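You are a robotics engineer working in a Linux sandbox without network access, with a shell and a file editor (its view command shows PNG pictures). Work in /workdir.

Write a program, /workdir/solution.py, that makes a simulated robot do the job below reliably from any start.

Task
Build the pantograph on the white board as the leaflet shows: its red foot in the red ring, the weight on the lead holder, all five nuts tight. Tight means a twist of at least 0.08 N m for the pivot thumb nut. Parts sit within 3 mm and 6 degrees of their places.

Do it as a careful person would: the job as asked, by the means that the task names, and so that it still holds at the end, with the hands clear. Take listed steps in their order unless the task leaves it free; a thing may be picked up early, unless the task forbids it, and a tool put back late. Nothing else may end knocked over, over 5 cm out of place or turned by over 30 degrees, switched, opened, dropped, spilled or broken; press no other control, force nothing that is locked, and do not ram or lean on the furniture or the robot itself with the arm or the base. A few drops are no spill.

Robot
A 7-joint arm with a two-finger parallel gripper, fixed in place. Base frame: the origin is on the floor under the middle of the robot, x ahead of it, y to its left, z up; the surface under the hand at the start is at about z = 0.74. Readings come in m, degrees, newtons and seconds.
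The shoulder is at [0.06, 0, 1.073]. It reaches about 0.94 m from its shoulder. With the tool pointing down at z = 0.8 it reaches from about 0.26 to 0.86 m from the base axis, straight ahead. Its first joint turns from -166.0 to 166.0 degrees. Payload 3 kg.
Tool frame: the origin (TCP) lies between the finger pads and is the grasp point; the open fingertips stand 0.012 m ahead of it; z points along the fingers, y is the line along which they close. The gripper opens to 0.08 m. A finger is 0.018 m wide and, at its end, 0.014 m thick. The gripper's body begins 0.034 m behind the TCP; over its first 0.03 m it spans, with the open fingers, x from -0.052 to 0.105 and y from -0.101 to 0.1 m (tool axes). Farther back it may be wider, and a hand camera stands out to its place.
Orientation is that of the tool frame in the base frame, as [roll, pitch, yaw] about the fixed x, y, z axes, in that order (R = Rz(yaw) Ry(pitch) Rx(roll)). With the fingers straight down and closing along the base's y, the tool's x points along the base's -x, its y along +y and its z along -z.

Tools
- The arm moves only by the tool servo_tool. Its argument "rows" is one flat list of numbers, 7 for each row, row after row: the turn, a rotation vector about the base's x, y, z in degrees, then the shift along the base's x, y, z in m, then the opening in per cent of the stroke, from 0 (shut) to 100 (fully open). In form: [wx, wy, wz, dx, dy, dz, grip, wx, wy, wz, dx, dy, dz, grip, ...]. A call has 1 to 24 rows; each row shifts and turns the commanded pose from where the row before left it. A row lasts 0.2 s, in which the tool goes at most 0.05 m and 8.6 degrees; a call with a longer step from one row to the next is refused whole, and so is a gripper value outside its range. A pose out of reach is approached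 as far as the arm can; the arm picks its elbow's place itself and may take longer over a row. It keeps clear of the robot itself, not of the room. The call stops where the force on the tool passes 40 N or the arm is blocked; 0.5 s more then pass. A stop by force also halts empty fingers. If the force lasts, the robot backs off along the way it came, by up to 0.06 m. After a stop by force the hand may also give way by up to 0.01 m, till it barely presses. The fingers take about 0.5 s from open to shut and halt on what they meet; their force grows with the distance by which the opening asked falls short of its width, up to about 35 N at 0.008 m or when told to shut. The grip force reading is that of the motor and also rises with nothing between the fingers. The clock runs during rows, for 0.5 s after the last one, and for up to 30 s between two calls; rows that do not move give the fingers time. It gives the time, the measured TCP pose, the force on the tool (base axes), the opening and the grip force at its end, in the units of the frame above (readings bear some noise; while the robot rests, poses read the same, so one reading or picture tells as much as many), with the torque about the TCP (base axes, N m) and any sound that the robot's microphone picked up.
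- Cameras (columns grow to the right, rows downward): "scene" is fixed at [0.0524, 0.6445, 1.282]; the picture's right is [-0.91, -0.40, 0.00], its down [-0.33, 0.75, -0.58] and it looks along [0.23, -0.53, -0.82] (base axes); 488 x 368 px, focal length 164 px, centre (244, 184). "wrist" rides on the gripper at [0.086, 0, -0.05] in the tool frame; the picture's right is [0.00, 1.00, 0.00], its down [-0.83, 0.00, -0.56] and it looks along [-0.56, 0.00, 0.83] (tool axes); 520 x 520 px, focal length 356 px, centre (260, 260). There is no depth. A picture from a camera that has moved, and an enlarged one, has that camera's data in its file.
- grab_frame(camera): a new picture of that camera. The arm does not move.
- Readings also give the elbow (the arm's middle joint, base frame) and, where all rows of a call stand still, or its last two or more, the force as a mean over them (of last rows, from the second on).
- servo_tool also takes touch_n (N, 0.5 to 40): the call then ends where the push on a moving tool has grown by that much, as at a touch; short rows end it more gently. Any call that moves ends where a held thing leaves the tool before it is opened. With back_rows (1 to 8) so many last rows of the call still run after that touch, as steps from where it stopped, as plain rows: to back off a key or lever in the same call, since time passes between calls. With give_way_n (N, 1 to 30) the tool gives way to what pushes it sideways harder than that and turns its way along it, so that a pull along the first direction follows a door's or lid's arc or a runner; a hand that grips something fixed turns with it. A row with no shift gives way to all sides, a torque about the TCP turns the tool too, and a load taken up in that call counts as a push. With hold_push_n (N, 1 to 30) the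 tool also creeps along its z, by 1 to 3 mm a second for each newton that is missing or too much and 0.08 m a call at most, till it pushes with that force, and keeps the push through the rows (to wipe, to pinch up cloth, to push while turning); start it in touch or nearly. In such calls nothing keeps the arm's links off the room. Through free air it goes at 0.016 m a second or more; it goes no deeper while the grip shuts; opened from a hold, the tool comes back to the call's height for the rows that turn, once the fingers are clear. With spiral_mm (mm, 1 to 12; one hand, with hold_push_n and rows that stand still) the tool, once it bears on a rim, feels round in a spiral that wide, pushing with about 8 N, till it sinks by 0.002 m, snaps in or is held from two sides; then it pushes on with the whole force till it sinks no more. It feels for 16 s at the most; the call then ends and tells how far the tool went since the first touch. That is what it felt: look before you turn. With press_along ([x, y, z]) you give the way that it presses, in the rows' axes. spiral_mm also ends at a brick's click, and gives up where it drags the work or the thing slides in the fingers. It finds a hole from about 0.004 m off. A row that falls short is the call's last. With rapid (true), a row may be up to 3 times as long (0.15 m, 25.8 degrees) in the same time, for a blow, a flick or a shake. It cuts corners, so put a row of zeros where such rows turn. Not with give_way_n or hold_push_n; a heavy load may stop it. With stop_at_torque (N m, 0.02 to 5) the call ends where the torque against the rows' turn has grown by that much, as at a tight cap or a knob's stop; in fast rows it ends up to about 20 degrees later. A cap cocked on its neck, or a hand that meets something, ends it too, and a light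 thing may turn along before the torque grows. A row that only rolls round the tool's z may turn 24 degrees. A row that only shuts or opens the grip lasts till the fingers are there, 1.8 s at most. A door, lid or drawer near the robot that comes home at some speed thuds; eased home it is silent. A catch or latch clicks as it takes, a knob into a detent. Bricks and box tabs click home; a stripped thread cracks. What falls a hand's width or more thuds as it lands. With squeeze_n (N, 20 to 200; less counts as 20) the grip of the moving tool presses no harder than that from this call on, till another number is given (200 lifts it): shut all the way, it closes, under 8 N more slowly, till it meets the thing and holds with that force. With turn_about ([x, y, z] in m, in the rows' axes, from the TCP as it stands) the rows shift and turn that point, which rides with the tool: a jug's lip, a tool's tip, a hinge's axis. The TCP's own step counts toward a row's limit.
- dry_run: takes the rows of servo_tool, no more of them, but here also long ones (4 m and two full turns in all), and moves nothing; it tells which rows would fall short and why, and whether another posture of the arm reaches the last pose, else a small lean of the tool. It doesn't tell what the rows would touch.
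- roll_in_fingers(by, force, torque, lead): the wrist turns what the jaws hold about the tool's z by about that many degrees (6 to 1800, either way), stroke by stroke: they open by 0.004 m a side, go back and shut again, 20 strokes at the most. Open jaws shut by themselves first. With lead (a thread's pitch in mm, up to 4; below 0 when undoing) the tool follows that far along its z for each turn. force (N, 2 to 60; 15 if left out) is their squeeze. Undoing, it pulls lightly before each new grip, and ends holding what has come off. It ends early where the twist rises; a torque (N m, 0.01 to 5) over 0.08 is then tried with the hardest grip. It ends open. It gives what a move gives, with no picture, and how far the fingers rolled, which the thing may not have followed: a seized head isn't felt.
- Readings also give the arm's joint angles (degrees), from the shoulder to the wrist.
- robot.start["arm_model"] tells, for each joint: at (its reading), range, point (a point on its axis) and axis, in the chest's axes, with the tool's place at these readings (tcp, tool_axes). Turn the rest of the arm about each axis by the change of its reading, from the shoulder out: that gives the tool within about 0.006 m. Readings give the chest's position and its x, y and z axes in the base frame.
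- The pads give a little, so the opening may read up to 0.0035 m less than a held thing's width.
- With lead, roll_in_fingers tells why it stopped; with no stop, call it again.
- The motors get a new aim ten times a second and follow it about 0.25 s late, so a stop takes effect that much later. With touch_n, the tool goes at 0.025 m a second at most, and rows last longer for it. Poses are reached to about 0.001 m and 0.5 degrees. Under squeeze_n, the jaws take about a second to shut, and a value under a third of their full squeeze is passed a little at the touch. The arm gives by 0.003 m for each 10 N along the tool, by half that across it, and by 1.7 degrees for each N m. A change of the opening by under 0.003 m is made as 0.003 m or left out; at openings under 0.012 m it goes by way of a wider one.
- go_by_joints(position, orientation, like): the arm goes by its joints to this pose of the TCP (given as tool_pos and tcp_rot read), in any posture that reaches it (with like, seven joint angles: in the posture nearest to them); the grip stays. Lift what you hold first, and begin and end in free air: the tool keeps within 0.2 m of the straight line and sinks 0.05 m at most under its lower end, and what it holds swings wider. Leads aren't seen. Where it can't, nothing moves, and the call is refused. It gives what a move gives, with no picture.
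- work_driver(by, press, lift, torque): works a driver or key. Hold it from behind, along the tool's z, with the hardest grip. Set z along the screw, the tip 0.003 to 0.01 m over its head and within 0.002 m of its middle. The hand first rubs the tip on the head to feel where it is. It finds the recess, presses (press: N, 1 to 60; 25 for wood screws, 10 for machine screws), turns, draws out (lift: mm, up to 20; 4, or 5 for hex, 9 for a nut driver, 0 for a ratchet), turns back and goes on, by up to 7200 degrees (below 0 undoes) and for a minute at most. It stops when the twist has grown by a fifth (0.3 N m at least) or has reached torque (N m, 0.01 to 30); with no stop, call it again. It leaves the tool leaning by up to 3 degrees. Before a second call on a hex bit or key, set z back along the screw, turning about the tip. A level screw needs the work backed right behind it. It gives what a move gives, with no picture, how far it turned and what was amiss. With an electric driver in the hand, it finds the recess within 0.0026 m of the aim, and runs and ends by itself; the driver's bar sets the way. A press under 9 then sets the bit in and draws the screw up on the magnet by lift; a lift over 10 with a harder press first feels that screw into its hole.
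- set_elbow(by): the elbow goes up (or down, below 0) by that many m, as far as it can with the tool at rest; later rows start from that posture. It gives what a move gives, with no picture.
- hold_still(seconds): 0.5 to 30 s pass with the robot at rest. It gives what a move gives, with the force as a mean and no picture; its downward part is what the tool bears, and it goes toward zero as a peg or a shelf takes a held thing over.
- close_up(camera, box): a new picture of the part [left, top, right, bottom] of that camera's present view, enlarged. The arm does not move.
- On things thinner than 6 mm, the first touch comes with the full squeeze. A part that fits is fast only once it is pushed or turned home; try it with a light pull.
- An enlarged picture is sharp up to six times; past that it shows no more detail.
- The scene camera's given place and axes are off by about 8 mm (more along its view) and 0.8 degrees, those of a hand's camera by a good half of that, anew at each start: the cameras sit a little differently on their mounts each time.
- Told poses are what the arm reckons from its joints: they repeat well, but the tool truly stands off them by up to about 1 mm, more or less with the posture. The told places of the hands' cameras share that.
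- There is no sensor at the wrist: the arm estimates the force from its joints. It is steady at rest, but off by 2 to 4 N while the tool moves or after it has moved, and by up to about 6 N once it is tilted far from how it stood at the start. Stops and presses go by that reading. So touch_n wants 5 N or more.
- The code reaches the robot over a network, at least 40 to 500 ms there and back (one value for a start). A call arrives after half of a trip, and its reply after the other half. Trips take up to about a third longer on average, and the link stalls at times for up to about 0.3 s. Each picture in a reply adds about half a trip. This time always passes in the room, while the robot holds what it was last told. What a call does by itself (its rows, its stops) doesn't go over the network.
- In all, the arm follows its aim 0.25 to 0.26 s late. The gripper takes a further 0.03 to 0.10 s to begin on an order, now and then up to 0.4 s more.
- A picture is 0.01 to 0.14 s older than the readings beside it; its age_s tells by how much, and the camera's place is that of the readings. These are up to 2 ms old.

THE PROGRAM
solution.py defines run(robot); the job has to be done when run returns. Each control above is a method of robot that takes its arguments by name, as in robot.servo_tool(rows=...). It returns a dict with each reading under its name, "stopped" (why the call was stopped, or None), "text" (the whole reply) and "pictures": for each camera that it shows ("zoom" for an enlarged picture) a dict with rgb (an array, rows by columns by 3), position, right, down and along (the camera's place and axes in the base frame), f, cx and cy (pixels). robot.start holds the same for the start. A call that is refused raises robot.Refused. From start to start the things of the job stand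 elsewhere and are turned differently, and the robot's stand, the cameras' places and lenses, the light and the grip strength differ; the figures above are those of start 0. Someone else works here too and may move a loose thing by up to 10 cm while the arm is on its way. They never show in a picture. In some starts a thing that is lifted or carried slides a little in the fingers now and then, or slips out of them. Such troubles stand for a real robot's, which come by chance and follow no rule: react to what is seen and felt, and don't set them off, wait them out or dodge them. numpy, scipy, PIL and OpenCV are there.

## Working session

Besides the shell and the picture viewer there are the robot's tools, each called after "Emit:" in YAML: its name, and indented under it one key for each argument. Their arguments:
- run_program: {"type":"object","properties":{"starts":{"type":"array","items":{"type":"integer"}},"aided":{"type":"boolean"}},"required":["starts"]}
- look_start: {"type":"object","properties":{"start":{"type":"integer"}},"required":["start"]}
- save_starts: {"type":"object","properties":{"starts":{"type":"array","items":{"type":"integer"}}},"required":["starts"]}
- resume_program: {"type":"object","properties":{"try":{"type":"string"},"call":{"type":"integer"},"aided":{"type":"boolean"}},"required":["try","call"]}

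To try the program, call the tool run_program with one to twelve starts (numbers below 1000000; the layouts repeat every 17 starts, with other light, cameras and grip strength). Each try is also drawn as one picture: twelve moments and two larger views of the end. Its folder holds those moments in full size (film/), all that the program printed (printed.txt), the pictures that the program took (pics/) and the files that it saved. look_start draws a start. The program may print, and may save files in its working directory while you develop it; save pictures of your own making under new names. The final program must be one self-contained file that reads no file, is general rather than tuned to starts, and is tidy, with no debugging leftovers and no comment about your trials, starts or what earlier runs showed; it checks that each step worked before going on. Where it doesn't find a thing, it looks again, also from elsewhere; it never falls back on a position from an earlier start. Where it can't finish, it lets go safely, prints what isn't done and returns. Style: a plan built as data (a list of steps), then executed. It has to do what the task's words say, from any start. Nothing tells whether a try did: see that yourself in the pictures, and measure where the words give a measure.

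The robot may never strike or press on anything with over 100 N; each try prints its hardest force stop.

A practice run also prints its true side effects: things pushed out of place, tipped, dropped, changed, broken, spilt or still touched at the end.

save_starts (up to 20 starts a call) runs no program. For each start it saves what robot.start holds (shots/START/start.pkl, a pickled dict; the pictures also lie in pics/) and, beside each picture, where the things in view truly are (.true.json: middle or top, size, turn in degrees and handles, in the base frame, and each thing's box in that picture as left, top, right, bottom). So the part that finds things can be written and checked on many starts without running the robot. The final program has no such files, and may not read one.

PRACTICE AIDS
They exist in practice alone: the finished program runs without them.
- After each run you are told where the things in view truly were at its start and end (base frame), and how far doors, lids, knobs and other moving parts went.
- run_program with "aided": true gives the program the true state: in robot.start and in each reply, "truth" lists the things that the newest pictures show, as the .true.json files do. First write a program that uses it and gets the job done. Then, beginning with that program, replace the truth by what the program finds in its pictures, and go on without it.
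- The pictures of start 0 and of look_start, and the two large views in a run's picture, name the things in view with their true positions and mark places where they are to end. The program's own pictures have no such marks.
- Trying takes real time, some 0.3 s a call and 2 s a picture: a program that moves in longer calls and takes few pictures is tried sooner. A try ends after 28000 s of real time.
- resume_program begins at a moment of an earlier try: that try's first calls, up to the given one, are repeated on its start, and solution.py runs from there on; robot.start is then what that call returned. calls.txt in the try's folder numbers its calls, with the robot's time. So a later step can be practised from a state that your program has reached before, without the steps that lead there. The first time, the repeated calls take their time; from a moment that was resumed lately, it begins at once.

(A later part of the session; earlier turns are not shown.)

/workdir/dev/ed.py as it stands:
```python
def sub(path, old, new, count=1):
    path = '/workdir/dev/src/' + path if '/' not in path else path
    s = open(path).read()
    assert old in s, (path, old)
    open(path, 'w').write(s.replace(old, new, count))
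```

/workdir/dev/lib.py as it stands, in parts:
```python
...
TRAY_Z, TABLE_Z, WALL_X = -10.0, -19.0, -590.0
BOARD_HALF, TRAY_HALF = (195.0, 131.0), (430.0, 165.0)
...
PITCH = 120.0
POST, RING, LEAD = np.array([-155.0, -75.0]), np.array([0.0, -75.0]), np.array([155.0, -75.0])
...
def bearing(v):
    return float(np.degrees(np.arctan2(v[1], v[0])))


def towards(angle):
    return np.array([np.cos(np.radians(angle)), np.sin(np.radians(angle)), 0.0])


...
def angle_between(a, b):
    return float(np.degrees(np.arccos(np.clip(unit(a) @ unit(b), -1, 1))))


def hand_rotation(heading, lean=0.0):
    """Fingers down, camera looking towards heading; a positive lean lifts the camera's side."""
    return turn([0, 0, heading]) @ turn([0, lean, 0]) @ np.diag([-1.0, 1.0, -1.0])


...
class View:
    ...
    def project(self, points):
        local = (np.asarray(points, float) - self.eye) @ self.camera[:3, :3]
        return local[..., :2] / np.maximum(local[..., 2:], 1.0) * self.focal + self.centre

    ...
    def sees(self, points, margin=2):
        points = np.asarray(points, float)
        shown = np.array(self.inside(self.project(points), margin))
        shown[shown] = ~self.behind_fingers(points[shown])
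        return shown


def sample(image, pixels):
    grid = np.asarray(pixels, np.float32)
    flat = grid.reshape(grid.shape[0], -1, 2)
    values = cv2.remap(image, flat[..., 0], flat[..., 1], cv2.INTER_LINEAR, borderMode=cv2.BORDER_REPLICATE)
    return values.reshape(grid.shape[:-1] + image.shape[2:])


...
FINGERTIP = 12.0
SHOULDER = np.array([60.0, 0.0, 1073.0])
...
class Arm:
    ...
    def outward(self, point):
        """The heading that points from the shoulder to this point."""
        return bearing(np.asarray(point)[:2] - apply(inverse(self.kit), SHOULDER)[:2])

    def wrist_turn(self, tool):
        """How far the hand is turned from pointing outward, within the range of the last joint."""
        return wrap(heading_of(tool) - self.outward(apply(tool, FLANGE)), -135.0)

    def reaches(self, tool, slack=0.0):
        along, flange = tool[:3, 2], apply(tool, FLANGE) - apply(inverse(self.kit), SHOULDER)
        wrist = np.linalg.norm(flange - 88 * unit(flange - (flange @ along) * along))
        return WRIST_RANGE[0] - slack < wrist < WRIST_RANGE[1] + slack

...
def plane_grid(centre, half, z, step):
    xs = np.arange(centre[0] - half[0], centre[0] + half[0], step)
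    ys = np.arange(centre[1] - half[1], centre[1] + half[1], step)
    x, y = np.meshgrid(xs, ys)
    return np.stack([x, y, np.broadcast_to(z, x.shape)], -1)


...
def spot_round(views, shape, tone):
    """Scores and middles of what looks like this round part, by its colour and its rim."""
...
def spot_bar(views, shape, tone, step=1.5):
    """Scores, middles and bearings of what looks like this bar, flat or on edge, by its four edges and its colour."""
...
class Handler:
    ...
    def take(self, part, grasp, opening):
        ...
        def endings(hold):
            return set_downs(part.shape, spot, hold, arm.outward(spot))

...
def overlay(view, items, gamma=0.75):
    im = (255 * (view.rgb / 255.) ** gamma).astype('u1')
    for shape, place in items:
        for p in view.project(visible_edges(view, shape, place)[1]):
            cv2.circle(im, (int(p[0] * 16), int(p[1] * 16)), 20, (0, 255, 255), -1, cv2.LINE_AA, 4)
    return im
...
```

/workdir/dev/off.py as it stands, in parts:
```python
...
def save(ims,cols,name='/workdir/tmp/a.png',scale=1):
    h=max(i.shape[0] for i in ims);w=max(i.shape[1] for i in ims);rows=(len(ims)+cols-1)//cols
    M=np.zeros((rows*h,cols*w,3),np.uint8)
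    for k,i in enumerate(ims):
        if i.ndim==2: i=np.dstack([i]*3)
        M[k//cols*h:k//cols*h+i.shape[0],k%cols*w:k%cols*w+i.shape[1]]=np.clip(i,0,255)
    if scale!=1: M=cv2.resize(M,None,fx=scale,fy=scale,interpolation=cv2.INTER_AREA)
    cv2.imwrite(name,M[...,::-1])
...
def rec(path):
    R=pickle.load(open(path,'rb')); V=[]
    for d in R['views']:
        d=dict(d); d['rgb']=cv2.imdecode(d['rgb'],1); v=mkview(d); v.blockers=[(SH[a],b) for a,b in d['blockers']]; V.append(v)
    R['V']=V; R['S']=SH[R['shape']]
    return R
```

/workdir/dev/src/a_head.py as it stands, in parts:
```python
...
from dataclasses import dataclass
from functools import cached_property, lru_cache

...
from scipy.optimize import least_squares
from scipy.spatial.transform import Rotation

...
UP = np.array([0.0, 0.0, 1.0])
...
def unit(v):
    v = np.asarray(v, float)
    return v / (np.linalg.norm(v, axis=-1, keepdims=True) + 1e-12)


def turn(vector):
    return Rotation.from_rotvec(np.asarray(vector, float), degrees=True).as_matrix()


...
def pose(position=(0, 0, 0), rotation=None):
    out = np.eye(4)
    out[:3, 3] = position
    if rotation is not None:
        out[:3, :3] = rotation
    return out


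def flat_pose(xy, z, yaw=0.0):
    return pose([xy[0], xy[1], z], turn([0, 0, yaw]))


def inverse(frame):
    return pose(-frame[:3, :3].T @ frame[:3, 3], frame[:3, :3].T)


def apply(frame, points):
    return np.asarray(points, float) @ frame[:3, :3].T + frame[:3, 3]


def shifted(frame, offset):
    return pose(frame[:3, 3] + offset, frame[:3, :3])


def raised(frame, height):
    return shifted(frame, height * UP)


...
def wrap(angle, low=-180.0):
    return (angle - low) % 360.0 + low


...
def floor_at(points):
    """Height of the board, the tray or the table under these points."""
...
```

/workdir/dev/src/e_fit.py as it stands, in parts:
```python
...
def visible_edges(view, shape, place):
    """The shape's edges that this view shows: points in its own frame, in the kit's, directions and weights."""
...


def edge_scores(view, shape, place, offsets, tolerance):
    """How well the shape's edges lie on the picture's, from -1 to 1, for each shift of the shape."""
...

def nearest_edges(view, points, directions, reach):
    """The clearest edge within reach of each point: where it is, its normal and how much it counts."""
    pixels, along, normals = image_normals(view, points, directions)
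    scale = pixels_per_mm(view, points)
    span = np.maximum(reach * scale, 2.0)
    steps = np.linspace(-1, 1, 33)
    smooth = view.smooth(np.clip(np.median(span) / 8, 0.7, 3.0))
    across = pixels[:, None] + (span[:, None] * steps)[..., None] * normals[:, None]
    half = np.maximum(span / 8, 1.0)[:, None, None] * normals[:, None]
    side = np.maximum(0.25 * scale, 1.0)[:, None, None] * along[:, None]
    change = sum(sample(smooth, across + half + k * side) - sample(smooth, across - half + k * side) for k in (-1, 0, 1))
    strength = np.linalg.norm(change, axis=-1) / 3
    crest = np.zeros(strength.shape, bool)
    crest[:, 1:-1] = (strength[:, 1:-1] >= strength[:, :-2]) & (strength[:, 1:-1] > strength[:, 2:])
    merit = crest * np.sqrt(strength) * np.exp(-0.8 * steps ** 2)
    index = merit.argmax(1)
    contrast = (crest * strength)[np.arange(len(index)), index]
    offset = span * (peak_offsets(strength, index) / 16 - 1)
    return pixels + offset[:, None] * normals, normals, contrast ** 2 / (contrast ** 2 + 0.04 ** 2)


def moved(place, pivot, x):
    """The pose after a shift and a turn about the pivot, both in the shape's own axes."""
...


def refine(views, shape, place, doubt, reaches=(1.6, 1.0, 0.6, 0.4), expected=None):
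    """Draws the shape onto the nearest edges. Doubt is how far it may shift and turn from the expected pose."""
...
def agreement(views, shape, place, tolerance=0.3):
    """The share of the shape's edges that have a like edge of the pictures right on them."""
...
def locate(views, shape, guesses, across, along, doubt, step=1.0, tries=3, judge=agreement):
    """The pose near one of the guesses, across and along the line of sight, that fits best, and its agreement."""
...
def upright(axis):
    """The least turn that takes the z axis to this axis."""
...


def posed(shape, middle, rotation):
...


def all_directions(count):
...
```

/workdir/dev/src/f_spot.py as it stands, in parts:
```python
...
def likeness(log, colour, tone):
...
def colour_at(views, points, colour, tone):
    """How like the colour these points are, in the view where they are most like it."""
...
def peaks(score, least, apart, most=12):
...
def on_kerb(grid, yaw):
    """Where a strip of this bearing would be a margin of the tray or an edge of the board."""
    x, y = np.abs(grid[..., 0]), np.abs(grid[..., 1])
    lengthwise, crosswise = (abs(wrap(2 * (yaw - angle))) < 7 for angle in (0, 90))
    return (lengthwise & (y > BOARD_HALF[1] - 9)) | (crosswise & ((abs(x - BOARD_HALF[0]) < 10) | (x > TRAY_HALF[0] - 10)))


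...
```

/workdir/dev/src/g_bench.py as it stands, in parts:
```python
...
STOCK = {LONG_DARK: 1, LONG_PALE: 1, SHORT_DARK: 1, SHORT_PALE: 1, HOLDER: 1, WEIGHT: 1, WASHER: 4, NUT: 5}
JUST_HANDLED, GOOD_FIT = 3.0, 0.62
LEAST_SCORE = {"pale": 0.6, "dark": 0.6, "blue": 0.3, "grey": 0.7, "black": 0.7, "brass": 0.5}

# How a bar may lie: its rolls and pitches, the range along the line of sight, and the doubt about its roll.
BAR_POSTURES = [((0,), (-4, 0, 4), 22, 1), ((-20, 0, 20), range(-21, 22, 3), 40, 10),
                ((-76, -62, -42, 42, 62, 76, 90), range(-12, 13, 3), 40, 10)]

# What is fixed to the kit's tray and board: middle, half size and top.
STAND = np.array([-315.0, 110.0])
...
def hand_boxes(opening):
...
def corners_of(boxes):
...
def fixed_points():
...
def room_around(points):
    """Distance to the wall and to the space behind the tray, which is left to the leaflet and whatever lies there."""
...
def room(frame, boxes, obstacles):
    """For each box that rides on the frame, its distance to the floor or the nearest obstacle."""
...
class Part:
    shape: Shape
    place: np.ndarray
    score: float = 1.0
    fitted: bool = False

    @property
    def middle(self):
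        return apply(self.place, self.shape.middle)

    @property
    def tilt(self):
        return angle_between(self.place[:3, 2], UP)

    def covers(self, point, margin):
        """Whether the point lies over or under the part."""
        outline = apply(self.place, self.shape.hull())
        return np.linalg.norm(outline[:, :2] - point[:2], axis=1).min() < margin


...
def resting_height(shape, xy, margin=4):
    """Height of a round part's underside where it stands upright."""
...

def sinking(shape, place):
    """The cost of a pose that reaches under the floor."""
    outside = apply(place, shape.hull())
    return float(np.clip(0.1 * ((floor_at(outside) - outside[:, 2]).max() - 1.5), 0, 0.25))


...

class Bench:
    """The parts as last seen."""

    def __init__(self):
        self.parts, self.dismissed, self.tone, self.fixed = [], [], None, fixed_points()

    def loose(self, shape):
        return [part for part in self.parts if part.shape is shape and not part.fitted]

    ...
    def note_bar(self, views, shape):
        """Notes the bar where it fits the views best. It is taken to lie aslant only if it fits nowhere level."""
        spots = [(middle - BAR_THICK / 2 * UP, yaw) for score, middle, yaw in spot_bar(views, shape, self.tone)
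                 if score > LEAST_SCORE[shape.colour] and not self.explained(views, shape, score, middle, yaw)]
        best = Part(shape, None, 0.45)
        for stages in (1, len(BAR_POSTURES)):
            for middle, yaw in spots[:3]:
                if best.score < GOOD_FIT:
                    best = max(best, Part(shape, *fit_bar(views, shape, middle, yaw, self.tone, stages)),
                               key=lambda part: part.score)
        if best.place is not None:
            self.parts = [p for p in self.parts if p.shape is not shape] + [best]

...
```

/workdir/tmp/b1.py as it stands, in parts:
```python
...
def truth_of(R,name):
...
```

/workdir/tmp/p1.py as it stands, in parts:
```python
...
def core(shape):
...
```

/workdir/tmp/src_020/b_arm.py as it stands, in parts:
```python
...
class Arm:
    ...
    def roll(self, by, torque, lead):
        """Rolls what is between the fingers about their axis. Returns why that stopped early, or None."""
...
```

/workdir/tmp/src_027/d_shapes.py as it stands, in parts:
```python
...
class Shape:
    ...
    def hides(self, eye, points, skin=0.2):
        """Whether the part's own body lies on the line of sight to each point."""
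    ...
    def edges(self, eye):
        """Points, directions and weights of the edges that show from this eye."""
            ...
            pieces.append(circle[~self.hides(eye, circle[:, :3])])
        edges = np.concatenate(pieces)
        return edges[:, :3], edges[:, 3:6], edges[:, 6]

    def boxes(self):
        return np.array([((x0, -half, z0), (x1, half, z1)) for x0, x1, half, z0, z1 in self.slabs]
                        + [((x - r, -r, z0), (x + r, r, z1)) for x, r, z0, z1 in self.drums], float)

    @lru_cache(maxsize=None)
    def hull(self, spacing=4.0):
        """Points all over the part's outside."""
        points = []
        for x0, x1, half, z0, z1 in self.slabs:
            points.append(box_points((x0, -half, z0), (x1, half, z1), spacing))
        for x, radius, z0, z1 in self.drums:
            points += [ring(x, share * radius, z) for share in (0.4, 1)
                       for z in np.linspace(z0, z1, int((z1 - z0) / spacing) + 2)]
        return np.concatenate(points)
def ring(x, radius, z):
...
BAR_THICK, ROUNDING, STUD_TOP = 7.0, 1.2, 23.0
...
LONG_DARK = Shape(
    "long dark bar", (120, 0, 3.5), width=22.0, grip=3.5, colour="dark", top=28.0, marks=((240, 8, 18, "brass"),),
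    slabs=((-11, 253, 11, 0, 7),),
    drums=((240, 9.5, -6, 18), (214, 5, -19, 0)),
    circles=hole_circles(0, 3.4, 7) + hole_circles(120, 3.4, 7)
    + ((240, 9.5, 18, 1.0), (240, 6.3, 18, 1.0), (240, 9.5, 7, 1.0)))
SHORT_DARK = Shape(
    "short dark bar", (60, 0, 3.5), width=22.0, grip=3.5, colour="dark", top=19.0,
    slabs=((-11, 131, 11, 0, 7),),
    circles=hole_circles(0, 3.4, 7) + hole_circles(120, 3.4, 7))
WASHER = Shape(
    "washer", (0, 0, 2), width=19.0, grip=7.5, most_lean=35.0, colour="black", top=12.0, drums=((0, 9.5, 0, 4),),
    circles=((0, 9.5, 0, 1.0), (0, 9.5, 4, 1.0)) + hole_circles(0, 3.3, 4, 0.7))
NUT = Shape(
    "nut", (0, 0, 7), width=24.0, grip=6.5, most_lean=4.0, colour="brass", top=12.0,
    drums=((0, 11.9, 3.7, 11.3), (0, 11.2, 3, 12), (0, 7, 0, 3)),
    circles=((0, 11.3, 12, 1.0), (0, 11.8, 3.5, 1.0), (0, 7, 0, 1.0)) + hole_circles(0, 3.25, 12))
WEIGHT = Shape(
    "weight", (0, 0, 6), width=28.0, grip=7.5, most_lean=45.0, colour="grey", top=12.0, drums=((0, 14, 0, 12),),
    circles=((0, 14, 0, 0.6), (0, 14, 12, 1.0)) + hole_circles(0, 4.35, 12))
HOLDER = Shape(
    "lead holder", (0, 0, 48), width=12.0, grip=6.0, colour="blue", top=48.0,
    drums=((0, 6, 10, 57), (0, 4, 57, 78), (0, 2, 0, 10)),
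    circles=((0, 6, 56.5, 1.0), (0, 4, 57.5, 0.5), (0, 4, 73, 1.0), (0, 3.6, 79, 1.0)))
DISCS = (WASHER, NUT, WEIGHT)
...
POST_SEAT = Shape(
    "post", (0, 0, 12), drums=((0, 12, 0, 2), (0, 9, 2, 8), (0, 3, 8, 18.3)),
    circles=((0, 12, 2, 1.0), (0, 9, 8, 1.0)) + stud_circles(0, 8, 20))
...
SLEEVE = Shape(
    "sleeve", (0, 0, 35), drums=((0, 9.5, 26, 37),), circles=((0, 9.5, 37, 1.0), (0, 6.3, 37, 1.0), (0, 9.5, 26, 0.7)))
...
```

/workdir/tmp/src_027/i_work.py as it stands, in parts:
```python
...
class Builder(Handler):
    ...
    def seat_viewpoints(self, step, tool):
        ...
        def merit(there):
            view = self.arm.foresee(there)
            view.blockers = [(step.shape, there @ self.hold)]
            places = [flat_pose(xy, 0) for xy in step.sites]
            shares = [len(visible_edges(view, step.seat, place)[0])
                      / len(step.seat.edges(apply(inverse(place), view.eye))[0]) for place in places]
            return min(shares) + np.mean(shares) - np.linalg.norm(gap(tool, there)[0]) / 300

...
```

```bash
cd /workdir && cp -r dev/src tmp/src_028 && cat > tmp/e1.py <<'EOF'
from ed import sub
sub('a_head.py', "from functools import cached_property, lru_cache", "from functools import cached_property, lru_cache, partial")
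sub('a_head.py', "from scipy.spatial.transform import Rotation", "from scipy.spatial import cKDTree\nfrom scipy.spatial.transform import Rotation")
sub('a_head.py', "def turn(vector):", '''def levelled(v):
    return unit(np.multiply(v, (1, 1, 0)))


def turn(vector):''')
sub('d_shapes.py', '''    @lru_cache(maxsize=None)
    def hull''', '''    def core(self):
        """Points inside the part, over which its colour shows from any side."""
        if self.slabs:
            return np.linspace((15, 0, BAR_THICK / 2), (2 * self.middle[0] - 15, 0, BAR_THICK / 2), 20)
        if self is HOLDER:
            return np.linspace((0, 0, 16), (0, 0, 52), 12)
        return ring(0, 0.35 * self.width, self.middle[2] + 0.5)

    @lru_cache(maxsize=None)
    def hull''')
sub('f_spot.py', "abs(wrap(2 * (yaw - angle))) < 7 for", "abs(wrap(2 * (yaw - angle))) < 20 for")
sub('e_fit.py', '''def nearest_edges(''', '''def share_shown(view, shape, place):
    return len(visible_edges(view, shape, place)[0]) / max(1, len(shape.edges(apply(inverse(place), view.eye))[0]))


def nearest_edges(''')
sub('i_work.py', '''            places = [flat_pose(xy, 0) for xy in step.sites]
            shares = [len(visible_edges(view, step.seat, place)[0])
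                      / len(step.seat.edges(apply(inverse(place), view.eye))[0]) for place in places]
''', '''            shares = [share_shown(view, step.seat, flat_pose(xy, 0)) for xy in step.sites]
''')
s = open('dev/src/g_bench.py').read()
a, b = s.index('def sinking('), s.index('class Bench:')
s = s[:a] + '''def under_floor(shape, place):
    """How far the part reaches under the floor."""
    outside = apply(place, shape.hull(8.0))
    return float((floor_at(outside) - outside[:, 2]).max())


def trust(views, shape, place, tone):
    """The agreement of a loose part, marked down if it lacks its colour, is out of sight or reaches under the floor."""
    colour = colour_at(views, apply(place, shape.core()), shape.colour, tone)
    shown = max(share_shown(view, shape, place) for view in views) if shape.slabs else 1.0
    return (agreement(views, shape, place) * min(1.0, 0.5 + 2.5 * colour) * min(1.0, shown / 0.55)
            - np.clip(0.1 * (under_floor(shape, place) - 1.5), 0, 0.25))


def marks_seen(views, shape, place, tone):
    return sum(colour_at(views, apply(place, ring(x, radius, z)), colour, tone)
               for x, radius, z, colour in shape.marks) / max(len(shape.marks), 1)


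def attitude(yaw, pitch, roll):
    return turn(yaw * UP) @ turn([0, pitch, 0]) @ turn([roll, 0, 0])


def settled(shape, middle, yaw, roll):
    """The pose in which a bar of this bearing and roll rests on the floor there."""
    poses = [posed(shape, middle, attitude(yaw, pitch, roll)) for pitch in np.arange(-8, 8.1, 0.5)]
    return min((raised(place, under_floor(shape, place)) for place in poses), key=lambda p: apply(p, shape.middle)[2])


def bar_postures(shape, middle, yaw):
    """How a bar may lie, likeliest first: poses, their range across and along the line of sight, doubt about roll."""
    def raised_up(rolls, pitches):
        return [posed(shape, middle, attitude(yaw, pitch, roll)) for roll in rolls for pitch in pitches]

    yield raised_up((0,), (-4, 0, 4)), 5, 22, 1
    yield [settled(shape, middle, yaw + swing, roll) for roll in (90, 117, -117) for swing in (-1.5, 0, 1.5)], 12, 4, 4
    yield raised_up((-20, 0, 20), range(-21, 22, 3)), 5, 40, 10
    yield raised_up((-72, -45, 45, 72, 90), range(-12, 13, 3)), 5, 40, 10


def fit_bar(views, shape, middle, yaw, tone, stages=4):
    """The pose of a bar that lies about there, level, on its side or aslant, and how far it is to be trusted."""
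    judge, fits = partial(trust, tone=tone), []
    for _, (guesses, across, along, free) in zip(range(stages), bar_postures(shape, middle, yaw)):
        doubt = [8, 8, 8, free, 3, 3]
        first = locate(views, shape, guesses, across, along, doubt, 2.0, min(len(guesses), 6), judge)[0]
        for flip in ((0, 0, 0), (0, 0, 180), (180, 0, 0), (0, 180, 0)):
            place = moved(first, np.array(shape.middle), np.r_[0, 0, 0, flip])
            if place[2, 2] < {SHORT_DARK: 0, LONG_DARK: -1.1}.get(shape, -0.7):
                continue
            offsets = np.outer(np.arange(-60.0, 60.1), place[:3, 0])
            scores = sum(edge_scores(view, shape, place, offsets, 1.0) for view in views)
            for _, _, index in peaks(scores[None] + 1.0, 0.0, 4, 2):
                there = refine(views, shape, shifted(place, offsets[index]), doubt, (2.5, 1.6, 1.0, 0.6, 0.4))
                score = judge(views, shape, there)
                fits.append((score + 0.5 * marks_seen(views, shape, there, tone) - 0.004 * free, score, there))
        _, score, place = max(fits, key=lambda fit: fit[0])
        if score > GOOD_FIT:
            break
    return place, score


def lying_holders(view, middle, tone):
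    """Poses of the holder lying along whatever is broad and blue about there, either way round."""
    grid = plane_grid(middle, (70, 70), floor_at(middle) + HOLDER.width / 2, 1.0)
    like = cv2.morphologyEx(likeness(sample(view.log, view.project(grid)), "blue", tone), cv2.MORPH_OPEN, np.ones((4, 4)))
    blue = grid[(like > 0.3) & view.sees(grid)]
    if len(blue) < 80:
        return []
    centre = np.median(blue, axis=0)
    along = np.linalg.eigh(np.cov(blue.T))[1][:, -1]
    axes = [turn(swing * UP) @ unit(side * along + slope * UP)
            for side in (-1, 1) for swing in (-6, 0, 6) for slope in (-0.3, -0.15, 0, 0.15, 0.3)]
    return [pose(centre - shift * axis, upright(axis)) for axis in axes for shift in (26, 38)]


def fit_round(views, shape, guess, tone):
    """The pose of a round part that lies about there, any way up, and how far it is to be trusted."""
    middle, judge, fits = apply(guess, shape.middle), partial(trust, tone=tone), []

    def pointing(axes):
        return [posed(shape, middle, upright(axis)) for axis in axes]

    slanting = pointing(axis for axis in all_directions(150) if shape in (NUT, HOLDER) or axis[2] > -0.1)
    lying = lying_holders(views[0], middle, tone) if shape is HOLDER else []
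    for guesses, along, free in ((pointing([UP]), 30, 5), (pointing([-UP] * (shape is NUT)), 30, 5),
                                 (lying, 20, 10), (slanting, 36, 20)):
        if guesses and (len(guesses) == 1 or max(fit for fit, _ in fits) < 0.75):
            place, fit = locate(views, shape, guesses, 8, along, [5, 5, 5, free, free, 1], 1.0, 6, judge)
            fits.append((fit - 0.06 * (free > 10), place))
    fit, place = max(fits, key=lambda entry: entry[0])
    middle, axis = apply(place, shape.middle), place[:3, 2]
    if shape in (WASHER, WEIGHT) and axis[2] < 0:
        axis = -axis
    if abs(axis[2]) > np.cos(np.radians(12)) and shape is not HOLDER:
        axis = np.sign(axis[2]) * UP
    place = posed(shape, middle, upright(axis))
    rest = resting_height(shape, middle[:2])
    if axis[2] == 1 and abs(place[2, 3] - rest) < 3:
        place = refine(views, shape, flat_pose(middle, rest), [2, 2, 0.01, 0.01, 0.01, 0.01])
    return place, fit


''' + s[b:]
a, b = s.index('# How a bar may lie: its rolls'), s.index('# What is fixed to the kit')
s = s[:a] + s[b:]
s = s.replace("for stages in (1, len(BAR_POSTURES)):", "for stages in (1, 4):")
open('dev/src/g_bench.py', 'w').write(s)
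EOF
PYTHONPATH=dev python3 tmp/e1.py && python3 dev/build.py --lib && time python3 tmp/b3.py 2>&1 | cut -c1-170
```

```text
027_start51/r004 [-115.72   22.2    11.22] 50 90
  spots [(0.89, -106, 39, 49), (0.78, -138, 2, 51), (0.66, -205, 0, 82), (0.65, -85, 63, 49), (0.6, -163, 141, 12)] 1.2
     fit 0.67 [-0.41 -0.95 -0.45] 50 [ 0.76 -0.64 -0.  ] 2.8
  spots [(1.11, -125, 22, 51), (0.83, -104, 46, 49), (0.71, -144, -2, 51), (0.65, -84, 70, 49), (0.57, -164, -26, 51)] 1.2
     fit 0.67 [-0.42 -0.96 -0.45] 50 [ 0.76 -0.64 -0.  ] 3.2
027_start51/r005 [-115.72   22.2    11.22] 50 90
  spots [(1.06, -109, 24, 51), (0.65, -94, 51, 51), (0.6, -25, 147, 168), (0.58, -130, 0, 49), (0.57, -208, 34, 87)] 1.0
     fit 0.46 [-11.26  -0.98   1.34] 50 [-0.77  0.64 -0.01] 7.4
  spots [(0.78, -100, 34, 51), (0.77, -85, 60, 48), (0.74, -60, 80, 49), (0.61, -36, 114, 45), (0.6, -121, 11, 56)] 1.0
     fit 0.51 [-5.44  5.94  1.55] 50 [-0.76  0.65 -0.02] 7.2
027_start51/r006 [-115.72   22.2    11.22] 50 90
  spots [(0.9, -108, 38, 49), (0.76, -132, 12, 51), (0.68, -150, -14, 49), (0.65, -88, 62, 49), (0.56, -324, 38, 0)] 1.6
     fit 0.67 [-0.05 -0.83 -0.49] 50 [ 0.77 -0.64 -0.02] 3.2
  spots [(0.8, -112, 37, 49), (0.74, -78, 76, 49), (0.49, -77, 146, 11), (0.44, -131, 13, 49), (0.44, 88, 142, 2)] 0.9
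     fit 0.67 [-0.06 -0.82 -0.56] 50 [ 0.77 -0.64 -0.02] 3.0
027_start51/r007 [-115.72   22.2    11.22] 50 90
  spots [(0.94, -110, 23, 51), (0.72, -206, 35, 90), (0.68, -95, 50, 49), (0.62, -130, -1, 49), (0.62, -209, 4, 82)] 1.1
     fit 0.3 [ 0.04 -1.06 -0.92] 50 [ 0.77 -0.64 -0.01] 7.7
  spots [(0.81, -82, 55, 49), (0.75, -68, 82, 49), (0.73, -102, 32, 51), (0.61, -35, 115, 45), (0.58, -122, 8, 56)] 1.0
027_start51/r009 [-115.72   22.2    11.22] 50 90
  spots [(1.01, -130, 15, 53), (0.81, -106, 40, 49), (0.8, -270, -70, 113), (0.69, -293, -30, 104), (0.66, -155, -18, 49)] 1.4
     fit 0.66 [-0.4  -0.73 -0.29] 50 [ 0.77 -0.64 -0.01] 3.4
  spots [(1.1, -125, 22, 51), (0.85, -106, 46, 49), (0.8, -146, -1, 49), (0.74, -86, 70, 49), (0.6, -164, 140, 17)] 1.2
     fit 0.66 [-0.33 -0.72 -0.24] 50 [ 0.77 -0.64 -0.01] 3.2
027_start54/r004 [-85.6  -54.88  11.19] -32 90
  spots [(1.04, -96, -52, 150), (0.82, -54, -80, 148), (0.58, -124, -36, 148), (0.56, -300, -28, 96), (0.54, -192, 12, 141)] 1.1
     fit 0.75 [-0.26  0.19  0.11] -32 [ 0.53  0.85 -0.01] 3.4
  spots [(1.06, -103, -49, 147), (0.82, -76, -64, 153), (0.67, -211, 16, 148), (0.66, -175, -2, 142), (0.62, -124, -26, 148)] 1.5
     fit 0.75 [-0.26  0.19  0.1 ] -32 [ 0.53  0.85 -0.01] 3.1
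027_start54/r005 [-85.6  -54.88  11.19] -32 90
  spots [(0.72, -96, -58, 147), (0.69, -133, -35, 148), (0.65, -160, -18, 148), (0.6, 138, 146, 11), (0.55, 108, 142, 11)] 0.9
     fit 0.71 [0.93 2.16 3.55] -32 [ 0.53  0.85 -0.  ] 2.4
  spots [(0.62, -50, 141, 179), (0.43, 60, 141, 179), (0.4, -81, 141, 179), (0.4, 20, 141, 0), (0.39, -18, 141, 0)] 0.7
027_start54/r006 [-85.6  -54.88  11.19] -32 90
  spots [(0.78, -96, -53, 148), (0.66, -137, -28, 148), (0.62, -164, -12, 144), (0.61, -8, 144, 11), (0.6, -202, 2, 155)] 1.1
     fit 0.75 [-0.01 -0.55 -1.34] -32 [ 0.53  0.85 -0.  ] 2.9
  spots [(0.5, -108, 145, 0), (0.45, -57, 142, 179), (0.42, -152, 145, 178), (0.37, -26, 142, 0), (0.37, -244, 121, 11)] 1.5
real	1m12.430s
user	1m12.570s
sys	0m1.644s
```

```bash
cd /workdir && cat > tmp/b4.py <<'EOF'
import sys,glob; sys.path.insert(0,'tmp')
from b1 import *
ims=[]
for path in ('027_start51/r004','027_start51/r005','027_start51/r007','027_start54/r005'):
    R=rec(f'runs/{path}.pkl'); S=R['S']; V=R['V']; c,yaw,tilt=truth_of(R,S.name); print(path,c,round(yaw),tilt,[(s.name,apply(p,s.middle).round()) for s,p in V[0].blockers])
    for v in V: v.blockers=[(s,p) for s,p in v.blockers if np.linalg.norm(apply(p,s.middle)-c)>100]
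    sp=spot_bar(V[:1],S,R['tone'])
    p,f=fit_bar(V,S,sp[0][1]-3.5*UP,sp[0][2],R['tone']); print('     fit',round(f,2),apply(p,(120,0,7.5))-c,round(bearing(p[:3,0])),p[:3,2])
    ims+=[overlay(v,[(S,p)]) for v in V]
save(ims,4,'/workdir/tmp/v.png',0.9)
EOF
python3 tmp/b4.py | cut -c1-300
```

```text
027_start51/r004 [-115.72   22.2    11.22] 50 90 [('lead holder', array([-315.,  113.,   38.]))]
     fit 0.67 [-0.41 -0.95 -0.45] 50 [ 0.76 -0.64 -0.  ]
027_start51/r005 [-115.72   22.2    11.22] 50 90 [('lead holder', array([-315.,  110.,   38.])), ('long pale bar', array([-109.,   28.,    9.]))]
     fit 0.74 [-0.11 -0.95 -0.11] 50 [ 0.77 -0.64 -0.  ]
027_start51/r007 [-115.72   22.2    11.22] 50 90 [('long pale bar', array([-118.,   21.,    5.])), ('lead holder', array([-317.,  110.,   38.]))]
     fit 0.74 [-0.23 -1.07 -0.36] 50 [ 0.77 -0.64 -0.01]
027_start54/r005 [-85.6  -54.88  11.19] -32 90 []
     fit 0.71 [0.93 2.16 3.55] -32 [ 0.53  0.85 -0.  ]
```

View /workdir/tmp/v.png

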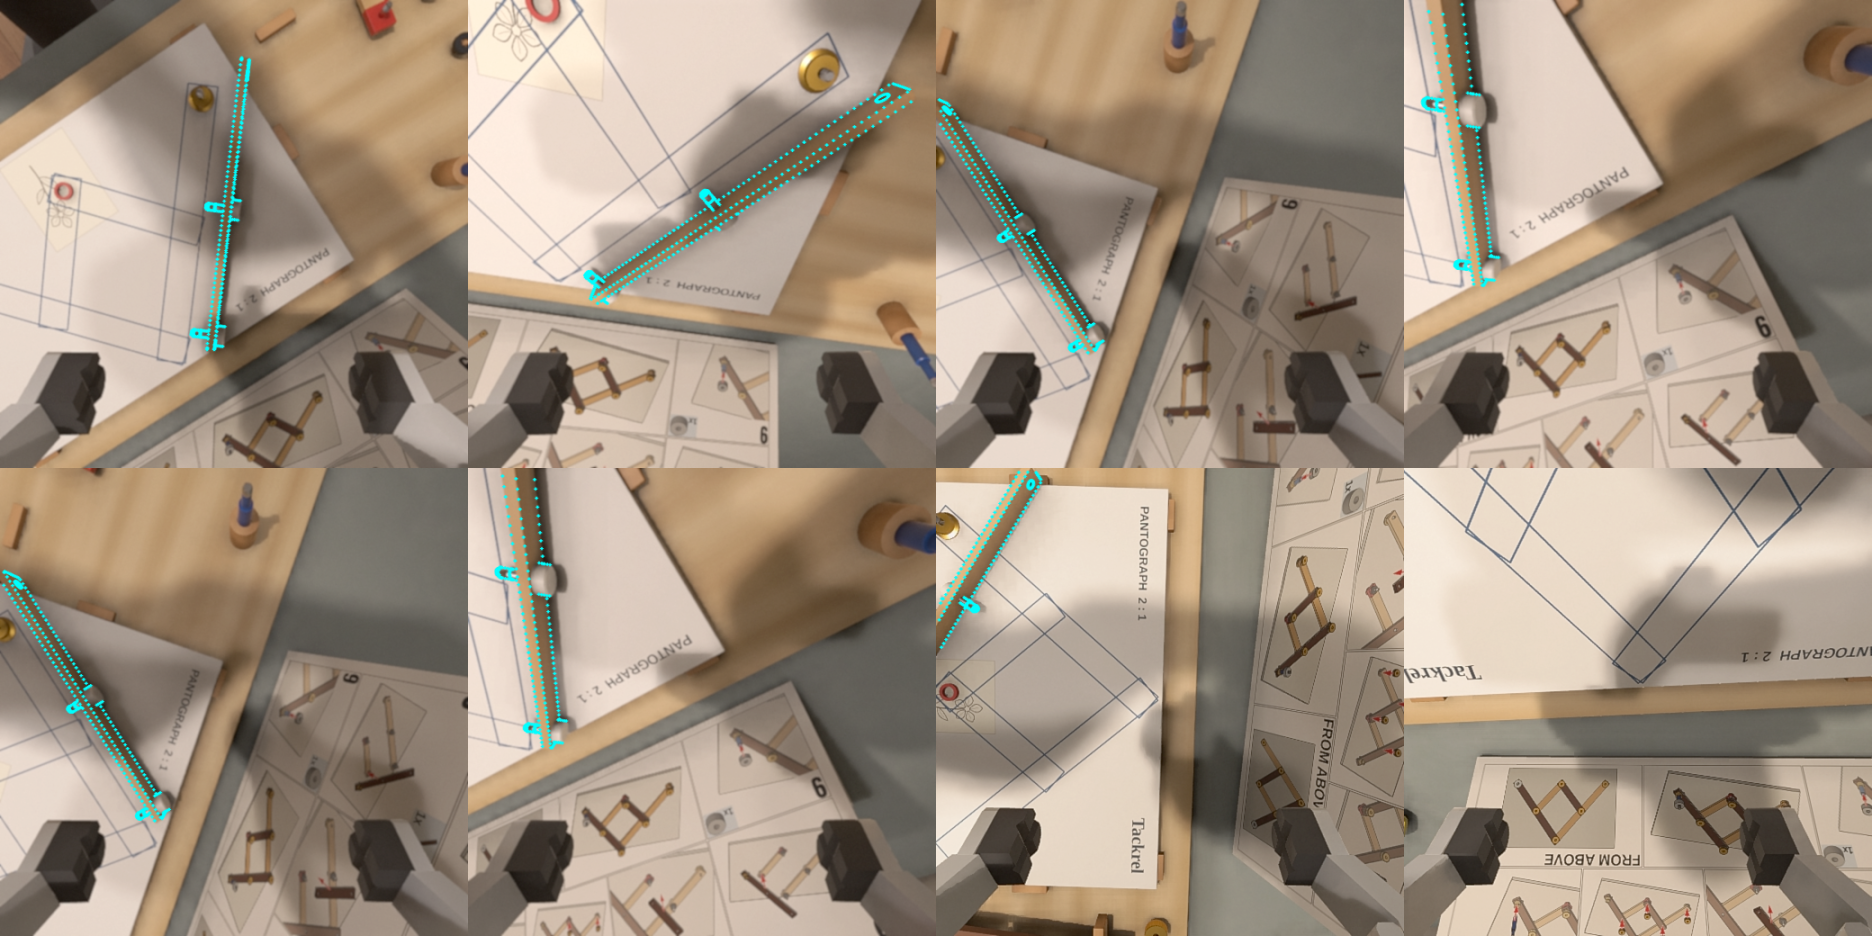

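```bash
cd /workdir && cat > tmp/e2.py <<'EOF'
from ed import sub
s = open('dev/src/g_bench.py').read()
a = s.index('class Bench:')
s = s[:a] + '''class Bench:
    """The parts as last seen. Not all that was taken for a loose part is one."""

    def __init__(self):
        self.parts, self.dismissed, self.tone, self.fixed = [], [], None, fixed_points()

    def loose(self, shape):
        return [part for part in self.parts if part.shape is shape and not part.fitted]

    def merit(self, part):
        return part.score - sum(other.shape is part.shape and part.distance(other) < 15 for other in self.dismissed)

    def believed(self, without=None):
        """The fitted parts and, of each shape, as many of the likeliest loose ones as the kit holds."""
        ranked = sorted(self.parts, key=lambda p: (p is not without, not p.fitted, -self.merit(p)))
        return [p for shape, count in STOCK.items() for p in [p for p in ranked if p.shape is shape][:count]
                if p is not without]

    def dismiss(self, part):
        self.parts = [other for other in self.parts if other is not part]
        self.dismissed.append(part)

    def is_double(self, part):
        """Whether what was taken for a loose part is one that has been fitted."""
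        return any(other.fitted and other.shape is part.shape and part.distance(other) < 6 for other in self.parts)

    def confirm(self, part):
        """Notes the part as certain, and drops what was taken for another in the same place."""
        def rival(other):
            if part.shape.slabs or other.shape.slabs:
                return other.shape is part.shape
            return part.distance(other) < 14

        part.score = CONFIRMED
        self.parts = [other for other in self.parts if other.fitted or not rival(other)] + [part]

    def obstacles(self, without=None):
        return np.concatenate([self.fixed] + [part.outside for part in self.believed(without)])

    def in_front_of(self, part):
        """The shapes and poses of the parts that may hide some of this one."""
        return [(p.shape, p.place) for p in self.believed(part)
                if (p.fitted or p.shape.slabs or p.shape is HOLDER) and part.distance(p) < 250]

    def explained(self, views, shape, score, middle, yaw):
        """Whether something known accounts for what was spotted there."""
        if shape.slabs:
            line = middle + np.outer(np.arange(-shape.middle[0], shape.middle[0] + 1, 15), towards(yaw))
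            return any(sum(p.covers(point, 5) for point in line) > 5
                       for p in self.believed() if p.shape.slabs and p.shape.colour == shape.colour)
        known = [(p.shape, p.place) for p in self.parts
                 if not p.shape.slabs and (p.fitted or p.shape is shape or p.score > score + 0.3)]
        known += [(SLEEVE, p.place @ pose((2 * PITCH, 0, -19))) for p in self.believed() if p.shape is LONG_DARK]
        eye = max((view.eye for view in views), key=lambda eye: unit(eye - middle)[2])
        return room_around(middle) < -5 or any(
            other.hides(apply(inverse(place), eye), apply(inverse(place), [middle + 0.1 * (middle - eye)]), -1.0)[0]
            for other, place in known + [(POST_SEAT, flat_pose(POST, 0))])

    def note_bar(self, views, shape):
        """Notes the bar where it fits the views best. It is taken to lie aslant only if it fits nowhere level."""
        spots = [(middle - BAR_THICK / 2 * UP, yaw) for score, middle, yaw in spot_bar(views, shape, self.tone)
                 if score > LEAST_SCORE[shape.colour] and not self.explained(views, shape, score, middle, yaw)]
        best = Part(shape, None, 0.45)
        for stages in (1, 4):
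            for middle, yaw in spots[:3]:
                if best.score < GOOD_FIT:
                    best = max(best, Part(shape, *fit_bar(views, shape, middle, yaw, self.tone, stages)),
                               key=lambda part: part.score)
        if best.place is not None:
            self.parts.append(best)

    def take_stock(self, views, shapes=tuple(STOCK)):
        """Forgets the loose parts of these shapes that the views should show, and notes those that they do."""
        self.parts = [p for p in self.parts if p.fitted or p.shape not in shapes
                      or not any(view.sees(apply(p.place, p.shape.hull(20.0)), 12).all() for view in views)]
        shapes = [s for s in shapes if sum(p.fitted and p.shape is s for p in self.parts) < STOCK[s]]
        for shape in (s for s in shapes if s.slabs):
            self.note_bar(views, shape)
        spotted = [(*spot, shape) for shape in shapes if not shape.slabs for spot in spot_round(views, shape, self.tone)]
        if HOLDER in shapes:
            spotted.append((LEAST_SCORE["blue"], np.array([*STAND, TRAY_Z + HOLDER.top]), 0.0, HOLDER))
        for score, middle, yaw, shape in sorted(spotted, key=lambda spot: -spot[0]):
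            if score >= LEAST_SCORE[shape.colour] and not self.explained(views, shape, score, middle, yaw):
                self.parts.append(Part(shape, flat_pose(middle, resting_height(shape, middle[:2])), score))


'''
s = s.replace("JUST_HANDLED, GOOD_FIT = 3.0, 0.62", "JUST_HANDLED, CONFIRMED, GOOD_FIT = 3.0, 2.0, 0.62")
s = s.replace('''    def covers(self, point, margin):
        """Whether the point lies over or under the part."""
        outline = apply(self.place, self.shape.hull())
        return np.linalg.norm(outline[:, :2] - point[:2], axis=1).min() < margin
''', '''    @property
    def outside(self):
        return apply(self.place, self.shape.hull())

    def distance(self, other):
        return np.linalg.norm(other.middle - self.middle)

    def covers(self, point, margin):
        """Whether the point lies over or under the part."""
        return np.linalg.norm(self.outside[:, :2] - point[:2], axis=1).min() < margin
''')
open('dev/src/g_bench.py', 'w').write(s)
sub('d_shapes.py', '''    def core(self):''', '''    @property
    def size(self):
        return np.ptp(self.hull(), axis=0).max()

    def core(self):''')
EOF
PYTHONPATH=dev python3 tmp/e2.py
cat > dev/src/h_plan.py <<'EOF'
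# ---------------------------------------------------------------------------------------------
# Choosing where the hand goes
# ---------------------------------------------------------------------------------------------

FLOOR_GAP = 1.3
LEANS = (0, 12, -12, 22, -20, 32, -27, 42, 50)
LEAN_RANGES = ((-38, 54), (-33, 50), (-28, 46), (-22, 42), (-12, 36))


@dataclass(eq=False)
class Grasp:
    tool: np.ndarray
    opening: float
    width: float           # of what the pads close on
    cost: float
    way_out: tuple = None  # the level shift that takes the part from under the bars


def crowding(arm, tool, opening, obstacles):
    """The cost of a pose: endless where the hand cannot go, small where it has room."""
    if not arm.reaches(tool):
        return np.inf
    free, lean = room(tool, hand_boxes(opening), obstacles), angle_between(tool[:3, 2], -UP)
    if free[:4].min() < 0.4 or free[4:].min() < 3 or (lean > 15 and not comes_down(tool, opening, obstacles)):
        return np.inf
    return (np.exp(-free[:4] / 2.5).sum() + np.exp(-free[4:] / 6).sum() + lean / 60
            + (abs(arm.wrist_turn(tool) - 45) / 150) ** 4)


def comes_down(tool, opening, obstacles):
    """Whether the fingers pass all obstacles on their way down to the pose."""
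    return all(room(raised(tool, lift), hand_boxes(opening)[:4], obstacles).min() > 0.4 for lift in (0, 8, 16))


def above_floor(tool, opening):
    """The pose, lifted if the fingertips would not clear the floor."""
    tips = apply(tool, corners_of(hand_boxes(opening)[:4])).reshape(-1, 3)
    return raised(tool, max(0.0, FLOOR_GAP - (tips[:, 2] - floor_at(tips)).min()))


def round_holds(part, any_way):
    """Where the pads can close on a round part: their line, the point between them, its width and a cost."""
    shape, axis = part.shape, part.place[:3, 2]
    level = unit(np.cross(axis, UP if 1 < part.tilt < 179 else (1, 0, 0)))
    waists = [(shape.middle[2], shape.width, 0.0)]
    if shape is HOLDER and any_way:
        waists += [(34, shape.width, 0.3), (18, shape.width, 0.6), (68, 8.0, 0.8)]
    for closing in (turn(angle * axis) @ level for angle in range(0, 360, 15)):
        for height, width, cost in waists * bool(abs(closing[2]) < 0.3):
            for aside in (0, -6, 6) if any_way and shape in DISCS else (0,):
                point = apply(part.place, (0, 0, height))
                yield closing, point, aside, width, cost + 3 * abs(closing[2]) + abs(aside) / 6


def bar_holds(part, any_way):
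    """The same for a bar: across its breadth or, to turn or move one that has rolled over, on a pin or on its faces."""
    shape, (length, breadth, axis) = part.shape, part.place[:3, :3].T
    for side in (-1, 1):
        if part.tilt < 40:
            for offset, cost in ((18, 0), (12, 0.2), (24, 0.3), (0, 0.6), (36, 0.8)):
                point = apply(part.place, (PITCH / 2 + side * offset, 0, BAR_THICK / 2))
                yield side * breadth, point, 0, shape.width, cost
                if abs(breadth[2]) > 0.1:
                    yield side * levelled(np.cross(length, UP)), point, 0, shape.width, cost + 3 * abs(breadth[2])
        elif any_way:
            for x, radius, low, high in shape.drums:
                for aside in (0, -3, 3, -6, 6):
                    point = apply(part.place, (x, 0, high - 3.5 if high > BAR_THICK else low + 3.5))
                    yield side * length, point, aside, 2 * radius, abs(x - shape.middle[0]) / 120 + abs(aside) / 12
            for offset in (0, -30, 30) * bool(abs(axis[2]) < 0.6):
                yield side * levelled(axis), part.middle + offset * length, 0, BAR_THICK, abs(offset) / 100


def grasps(part, leans, any_way=False):
    """The grasps by which the part can be fitted, or any by which it can be moved."""
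    shape, outside = part.shape, part.outside
    for closing, point, aside, width, cost in (bar_holds if shape.slabs else round_holds)(part, any_way):
        usual = width == shape.width
        upward = part.place[:3, 2] if shape.slabs and usual else UP
        down = unit((closing @ upward) * closing - upward)
        for lean in leans:
            along = turn(lean * closing) @ down
            axes = np.array([np.cross(closing, along), closing, along]).T
            overreach = max(0.0, FINGERTIP * np.sin(np.radians(lean)) - 9 * np.cos(np.radians(lean)))
            tool = pose(point + shape.grip * UP - overreach * levelled(along) + aside * levelled(axes[:, 0]), axes)
            for spare, tight in ((13, 0), (7, 0.4)) if usual else ((20, 0), (10, 0.4)):
                lifted = above_floor(tool, width + spare)
                x, _, z = apply(inverse(lifted), point)
                if abs(x) < 8 and z < 11.6 and (usual or comes_down(lifted, width + spare, outside)):
                    yield Grasp(lifted, width + spare, width, cost + tight + 0.15 * (lifted[2, 3] - tool[2, 3]))


def squeezes(bar):
    """Grasps with which the hand could swing a fitted bar, the farther from its pivot the better."""
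    for share in (0.75, 0.65, 0.3):
        point = apply(bar.place, (2 * share * bar.shape.middle[0], 0, BAR_THICK / 2 + bar.shape.grip))
        for swing in (0, 180):
            for lean in LEANS[:5]:
                tool = pose(point, hand_rotation(bearing(bar.place[:3, 0]) + swing, lean))
                yield Grasp(above_floor(tool, 42), 42, bar.shape.width, 3 * (1 - share))


def way_out(part, grasp, obstacles):
    """The least level shift that takes a gripped round part from under the bars, or None."""
    outside, everything = part.outside, cKDTree(obstacles)
    roof = obstacles[(obstacles[:, 2] > outside[:, 2].max() - 1) & (np.linalg.norm(obstacles - part.middle, axis=1) < 150)]
    if not len(roof) or (part.shape is HOLDER and part.tilt < 20):
        return np.zeros(3)
    roof, least = cKDTree(roof[:, :2]), min(2.5, everything.query(outside)[0].min() - 0.5)

    def passes(shift):
        return (everything.query(outside + shift)[0].min() > least
                and room(shifted(grasp.tool, shift + UP), hand_boxes(grasp.width), obstacles).min() > 0.4)

    if roof.query(outside[:, :2])[0].min() > 2.5 or part.shape.slabs or on_pin(part):
        return np.zeros(3)
    for length in (6, 12, 18, 26, 36, 50, 70):
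        for way in (turn(angle * UP) @ levelled(grasp.tool[:3, 0]) for angle in (0, 180, 45, -45, 135, -135, 90, -90)):
            if (roof.query((outside + length * way)[:, :2])[0].min() > 3.5
                    and all(passes(s * way) for s in np.arange(length, 0, -3))):
                return length * way
    return None


def placings(shape, goal, hold):
    """Tool poses that put the held part at the goal, turned any way that its shape allows."""
    if shape.slabs:
        turns = [np.eye(4)] + [flat_pose((PITCH, 0), 0, 180)] * (shape is SHORT_DARK)
    elif angle_between(hold[:3, 2], -UP) > shape.most_lean:
        turns = []
    else:
        turns = [flat_pose((0, 0), 0, angle) for angle in range(0, 360, 15)]
    return [(goal @ change @ inverse(hold), 0.0) for change in turns]


def free_places(arm, part, obstacles):
    """Spots and bearings for the part's length, with room all round and in easy reach: on the tray, for a bar anywhere."""
    shape = part.shape
    spots = plane_grid((0, 0), (405, 135), 0.0, 15 if shape.slabs else 10).reshape(-1, 3)
    spots = spots[bool(shape.slabs) | (np.abs(spots[:, 0]) > BOARD_HALF[0] + 25)]
    raised_points = cKDTree(obstacles[obstacles[:, 2] > TRAY_Z + 1, :2])
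    far = np.linalg.norm(apply(arm.kit, spots)[:, :2] - SHOULDER[:2], axis=1)
    effort = 0.03 * np.linalg.norm(spots - part.middle, axis=1) + 0.4 * np.maximum(far - 640, 420 - far).clip(0)
    places = []
    for yaw in range(0, 180, 30):
        lines = spots[:, None] + np.outer(np.linspace(-0.45, 0.45, 13), shape.size * towards(yaw))
        free = raised_points.query(lines[..., :2])[0].min(1).clip(0, 70)
        merit = free - effort - 2 * np.ptp(floor_at(lines), axis=1)
        places.append((merit.max(), spots[merit.argmax(), :2], yaw))
    best = max(merit for merit, _, _ in places)
    return [(spot, yaw, (best - merit) / 15) for merit, spot, yaw in places if merit > best - 15]


def set_downs(arm, shape, places, hold):
    """Tool poses that put the held part down in one of the places, and the cost of how each leaves it lying."""
    length, upward = hold[:3, 2 if shape is HOLDER else 0], hold[:3, 2]
    on_edge = abs(upward[1]) > 0.7
    if shape is HOLDER or on_edge:
        upward = np.cross(length, (0, 1, 0)) * -np.sign(length[0])
    level = np.degrees(np.arctan2(upward[0], -upward[2]))
    for lean in {float(np.clip(level, low, high)) for low, high in LEAN_RANGES}:
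        for bank in (0, -20, 20) if on_edge else (0,):
            rotation = hand_rotation(0, lean) @ turn([bank, 0, 0])
            lengthwise = bearing(rotation @ length) if shape not in DISCS else 0.0
            for spot, yaw, cost in places:
                for swing in (0, 180):
                    tool = pose(rotation=turn((yaw + swing - lengthwise) * UP) @ rotation)
                    tool = shifted(tool, [*spot, 0] - apply(tool @ hold, shape.middle))
                    tool, axis = raised(tool, under_floor(shape, tool @ hold) + 0.3), (tool @ hold)[:3, 2]
                    tilt = angle_between(axis, UP)
                    awry = (abs(tilt - 90) / 10 if shape is HOLDER
                            else min(tilt, 20) / 6 + tilt / 25 + 3 * (tilt > 45) + max(0, tilt - 92) / 2)
                    averted = (tilt > 45) * max(0.0, 2 * axis @ towards(arm.outward(spot)) + 0.5)
                    yield above_floor(tool, shape.width + 10), cost + awry + averted


def best_of(arm, options, opening, obstacles):
    """The cost and the pose of the best among pairs of a pose and its own cost."""
    best = (np.inf, None)
    for tool, cost in sorted(options, key=lambda option: option[1]):
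        if cost >= best[0]:
            break
        best = min(best, (cost + crowding(arm, tool, opening, obstacles), tool), key=lambda option: option[0])
    return best


def choose_grasp(arm, part, options, endings, obstacles):
    """The grasp that does best, together with one of the endings that it allows if there are any, or None."""
    takes = [(grasp.cost + crowding(arm, grasp.tool, grasp.opening, obstacles), grasp) for grasp in options]
    best, chosen = np.inf, None
    for cost, grasp in sorted(takes, key=lambda take: take[0]):
        if cost >= best - 0.3:
            break
        if endings:
            cost += best_of(arm, endings(inverse(grasp.tool) @ part.place), grasp.width + 8, obstacles)[0]
        if cost < best:
            grasp.way_out = way_out(part, grasp, obstacles)
            if grasp.way_out is not None:
                best, chosen = cost, grasp
    return chosen


def centred(shape, hold):
    """The hold once the pads have centred the part; a round part's y axis is laid along their line."""
    across = np.array([0.0, np.sign(hold[1, 1]) if shape.slabs else 1.0, 0.0])
    axis = unit(hold[:3, 2] * [1, 0, 1])
    rotation = np.array([np.cross(across, axis), across, axis]).T
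    point = apply(inverse(hold), (0, 0, 0)) * [1, 0, 0] if shape.slabs else np.array(shape.middle, float)
    return squared(shape, pose(apply(hold, point) * [1, 0, 1] - rotation @ point, rotation))


def squared(shape, hold):
    """The hold, with a flat round part that is all but square to the fingers taken as just so."""
    if shape in DISCS and angle_between(hold[:3, 2], -UP) < 3:
        return pose(hold[:3, 3], hand_rotation(0))
    return hold
EOF
```

```text
(no output)
```

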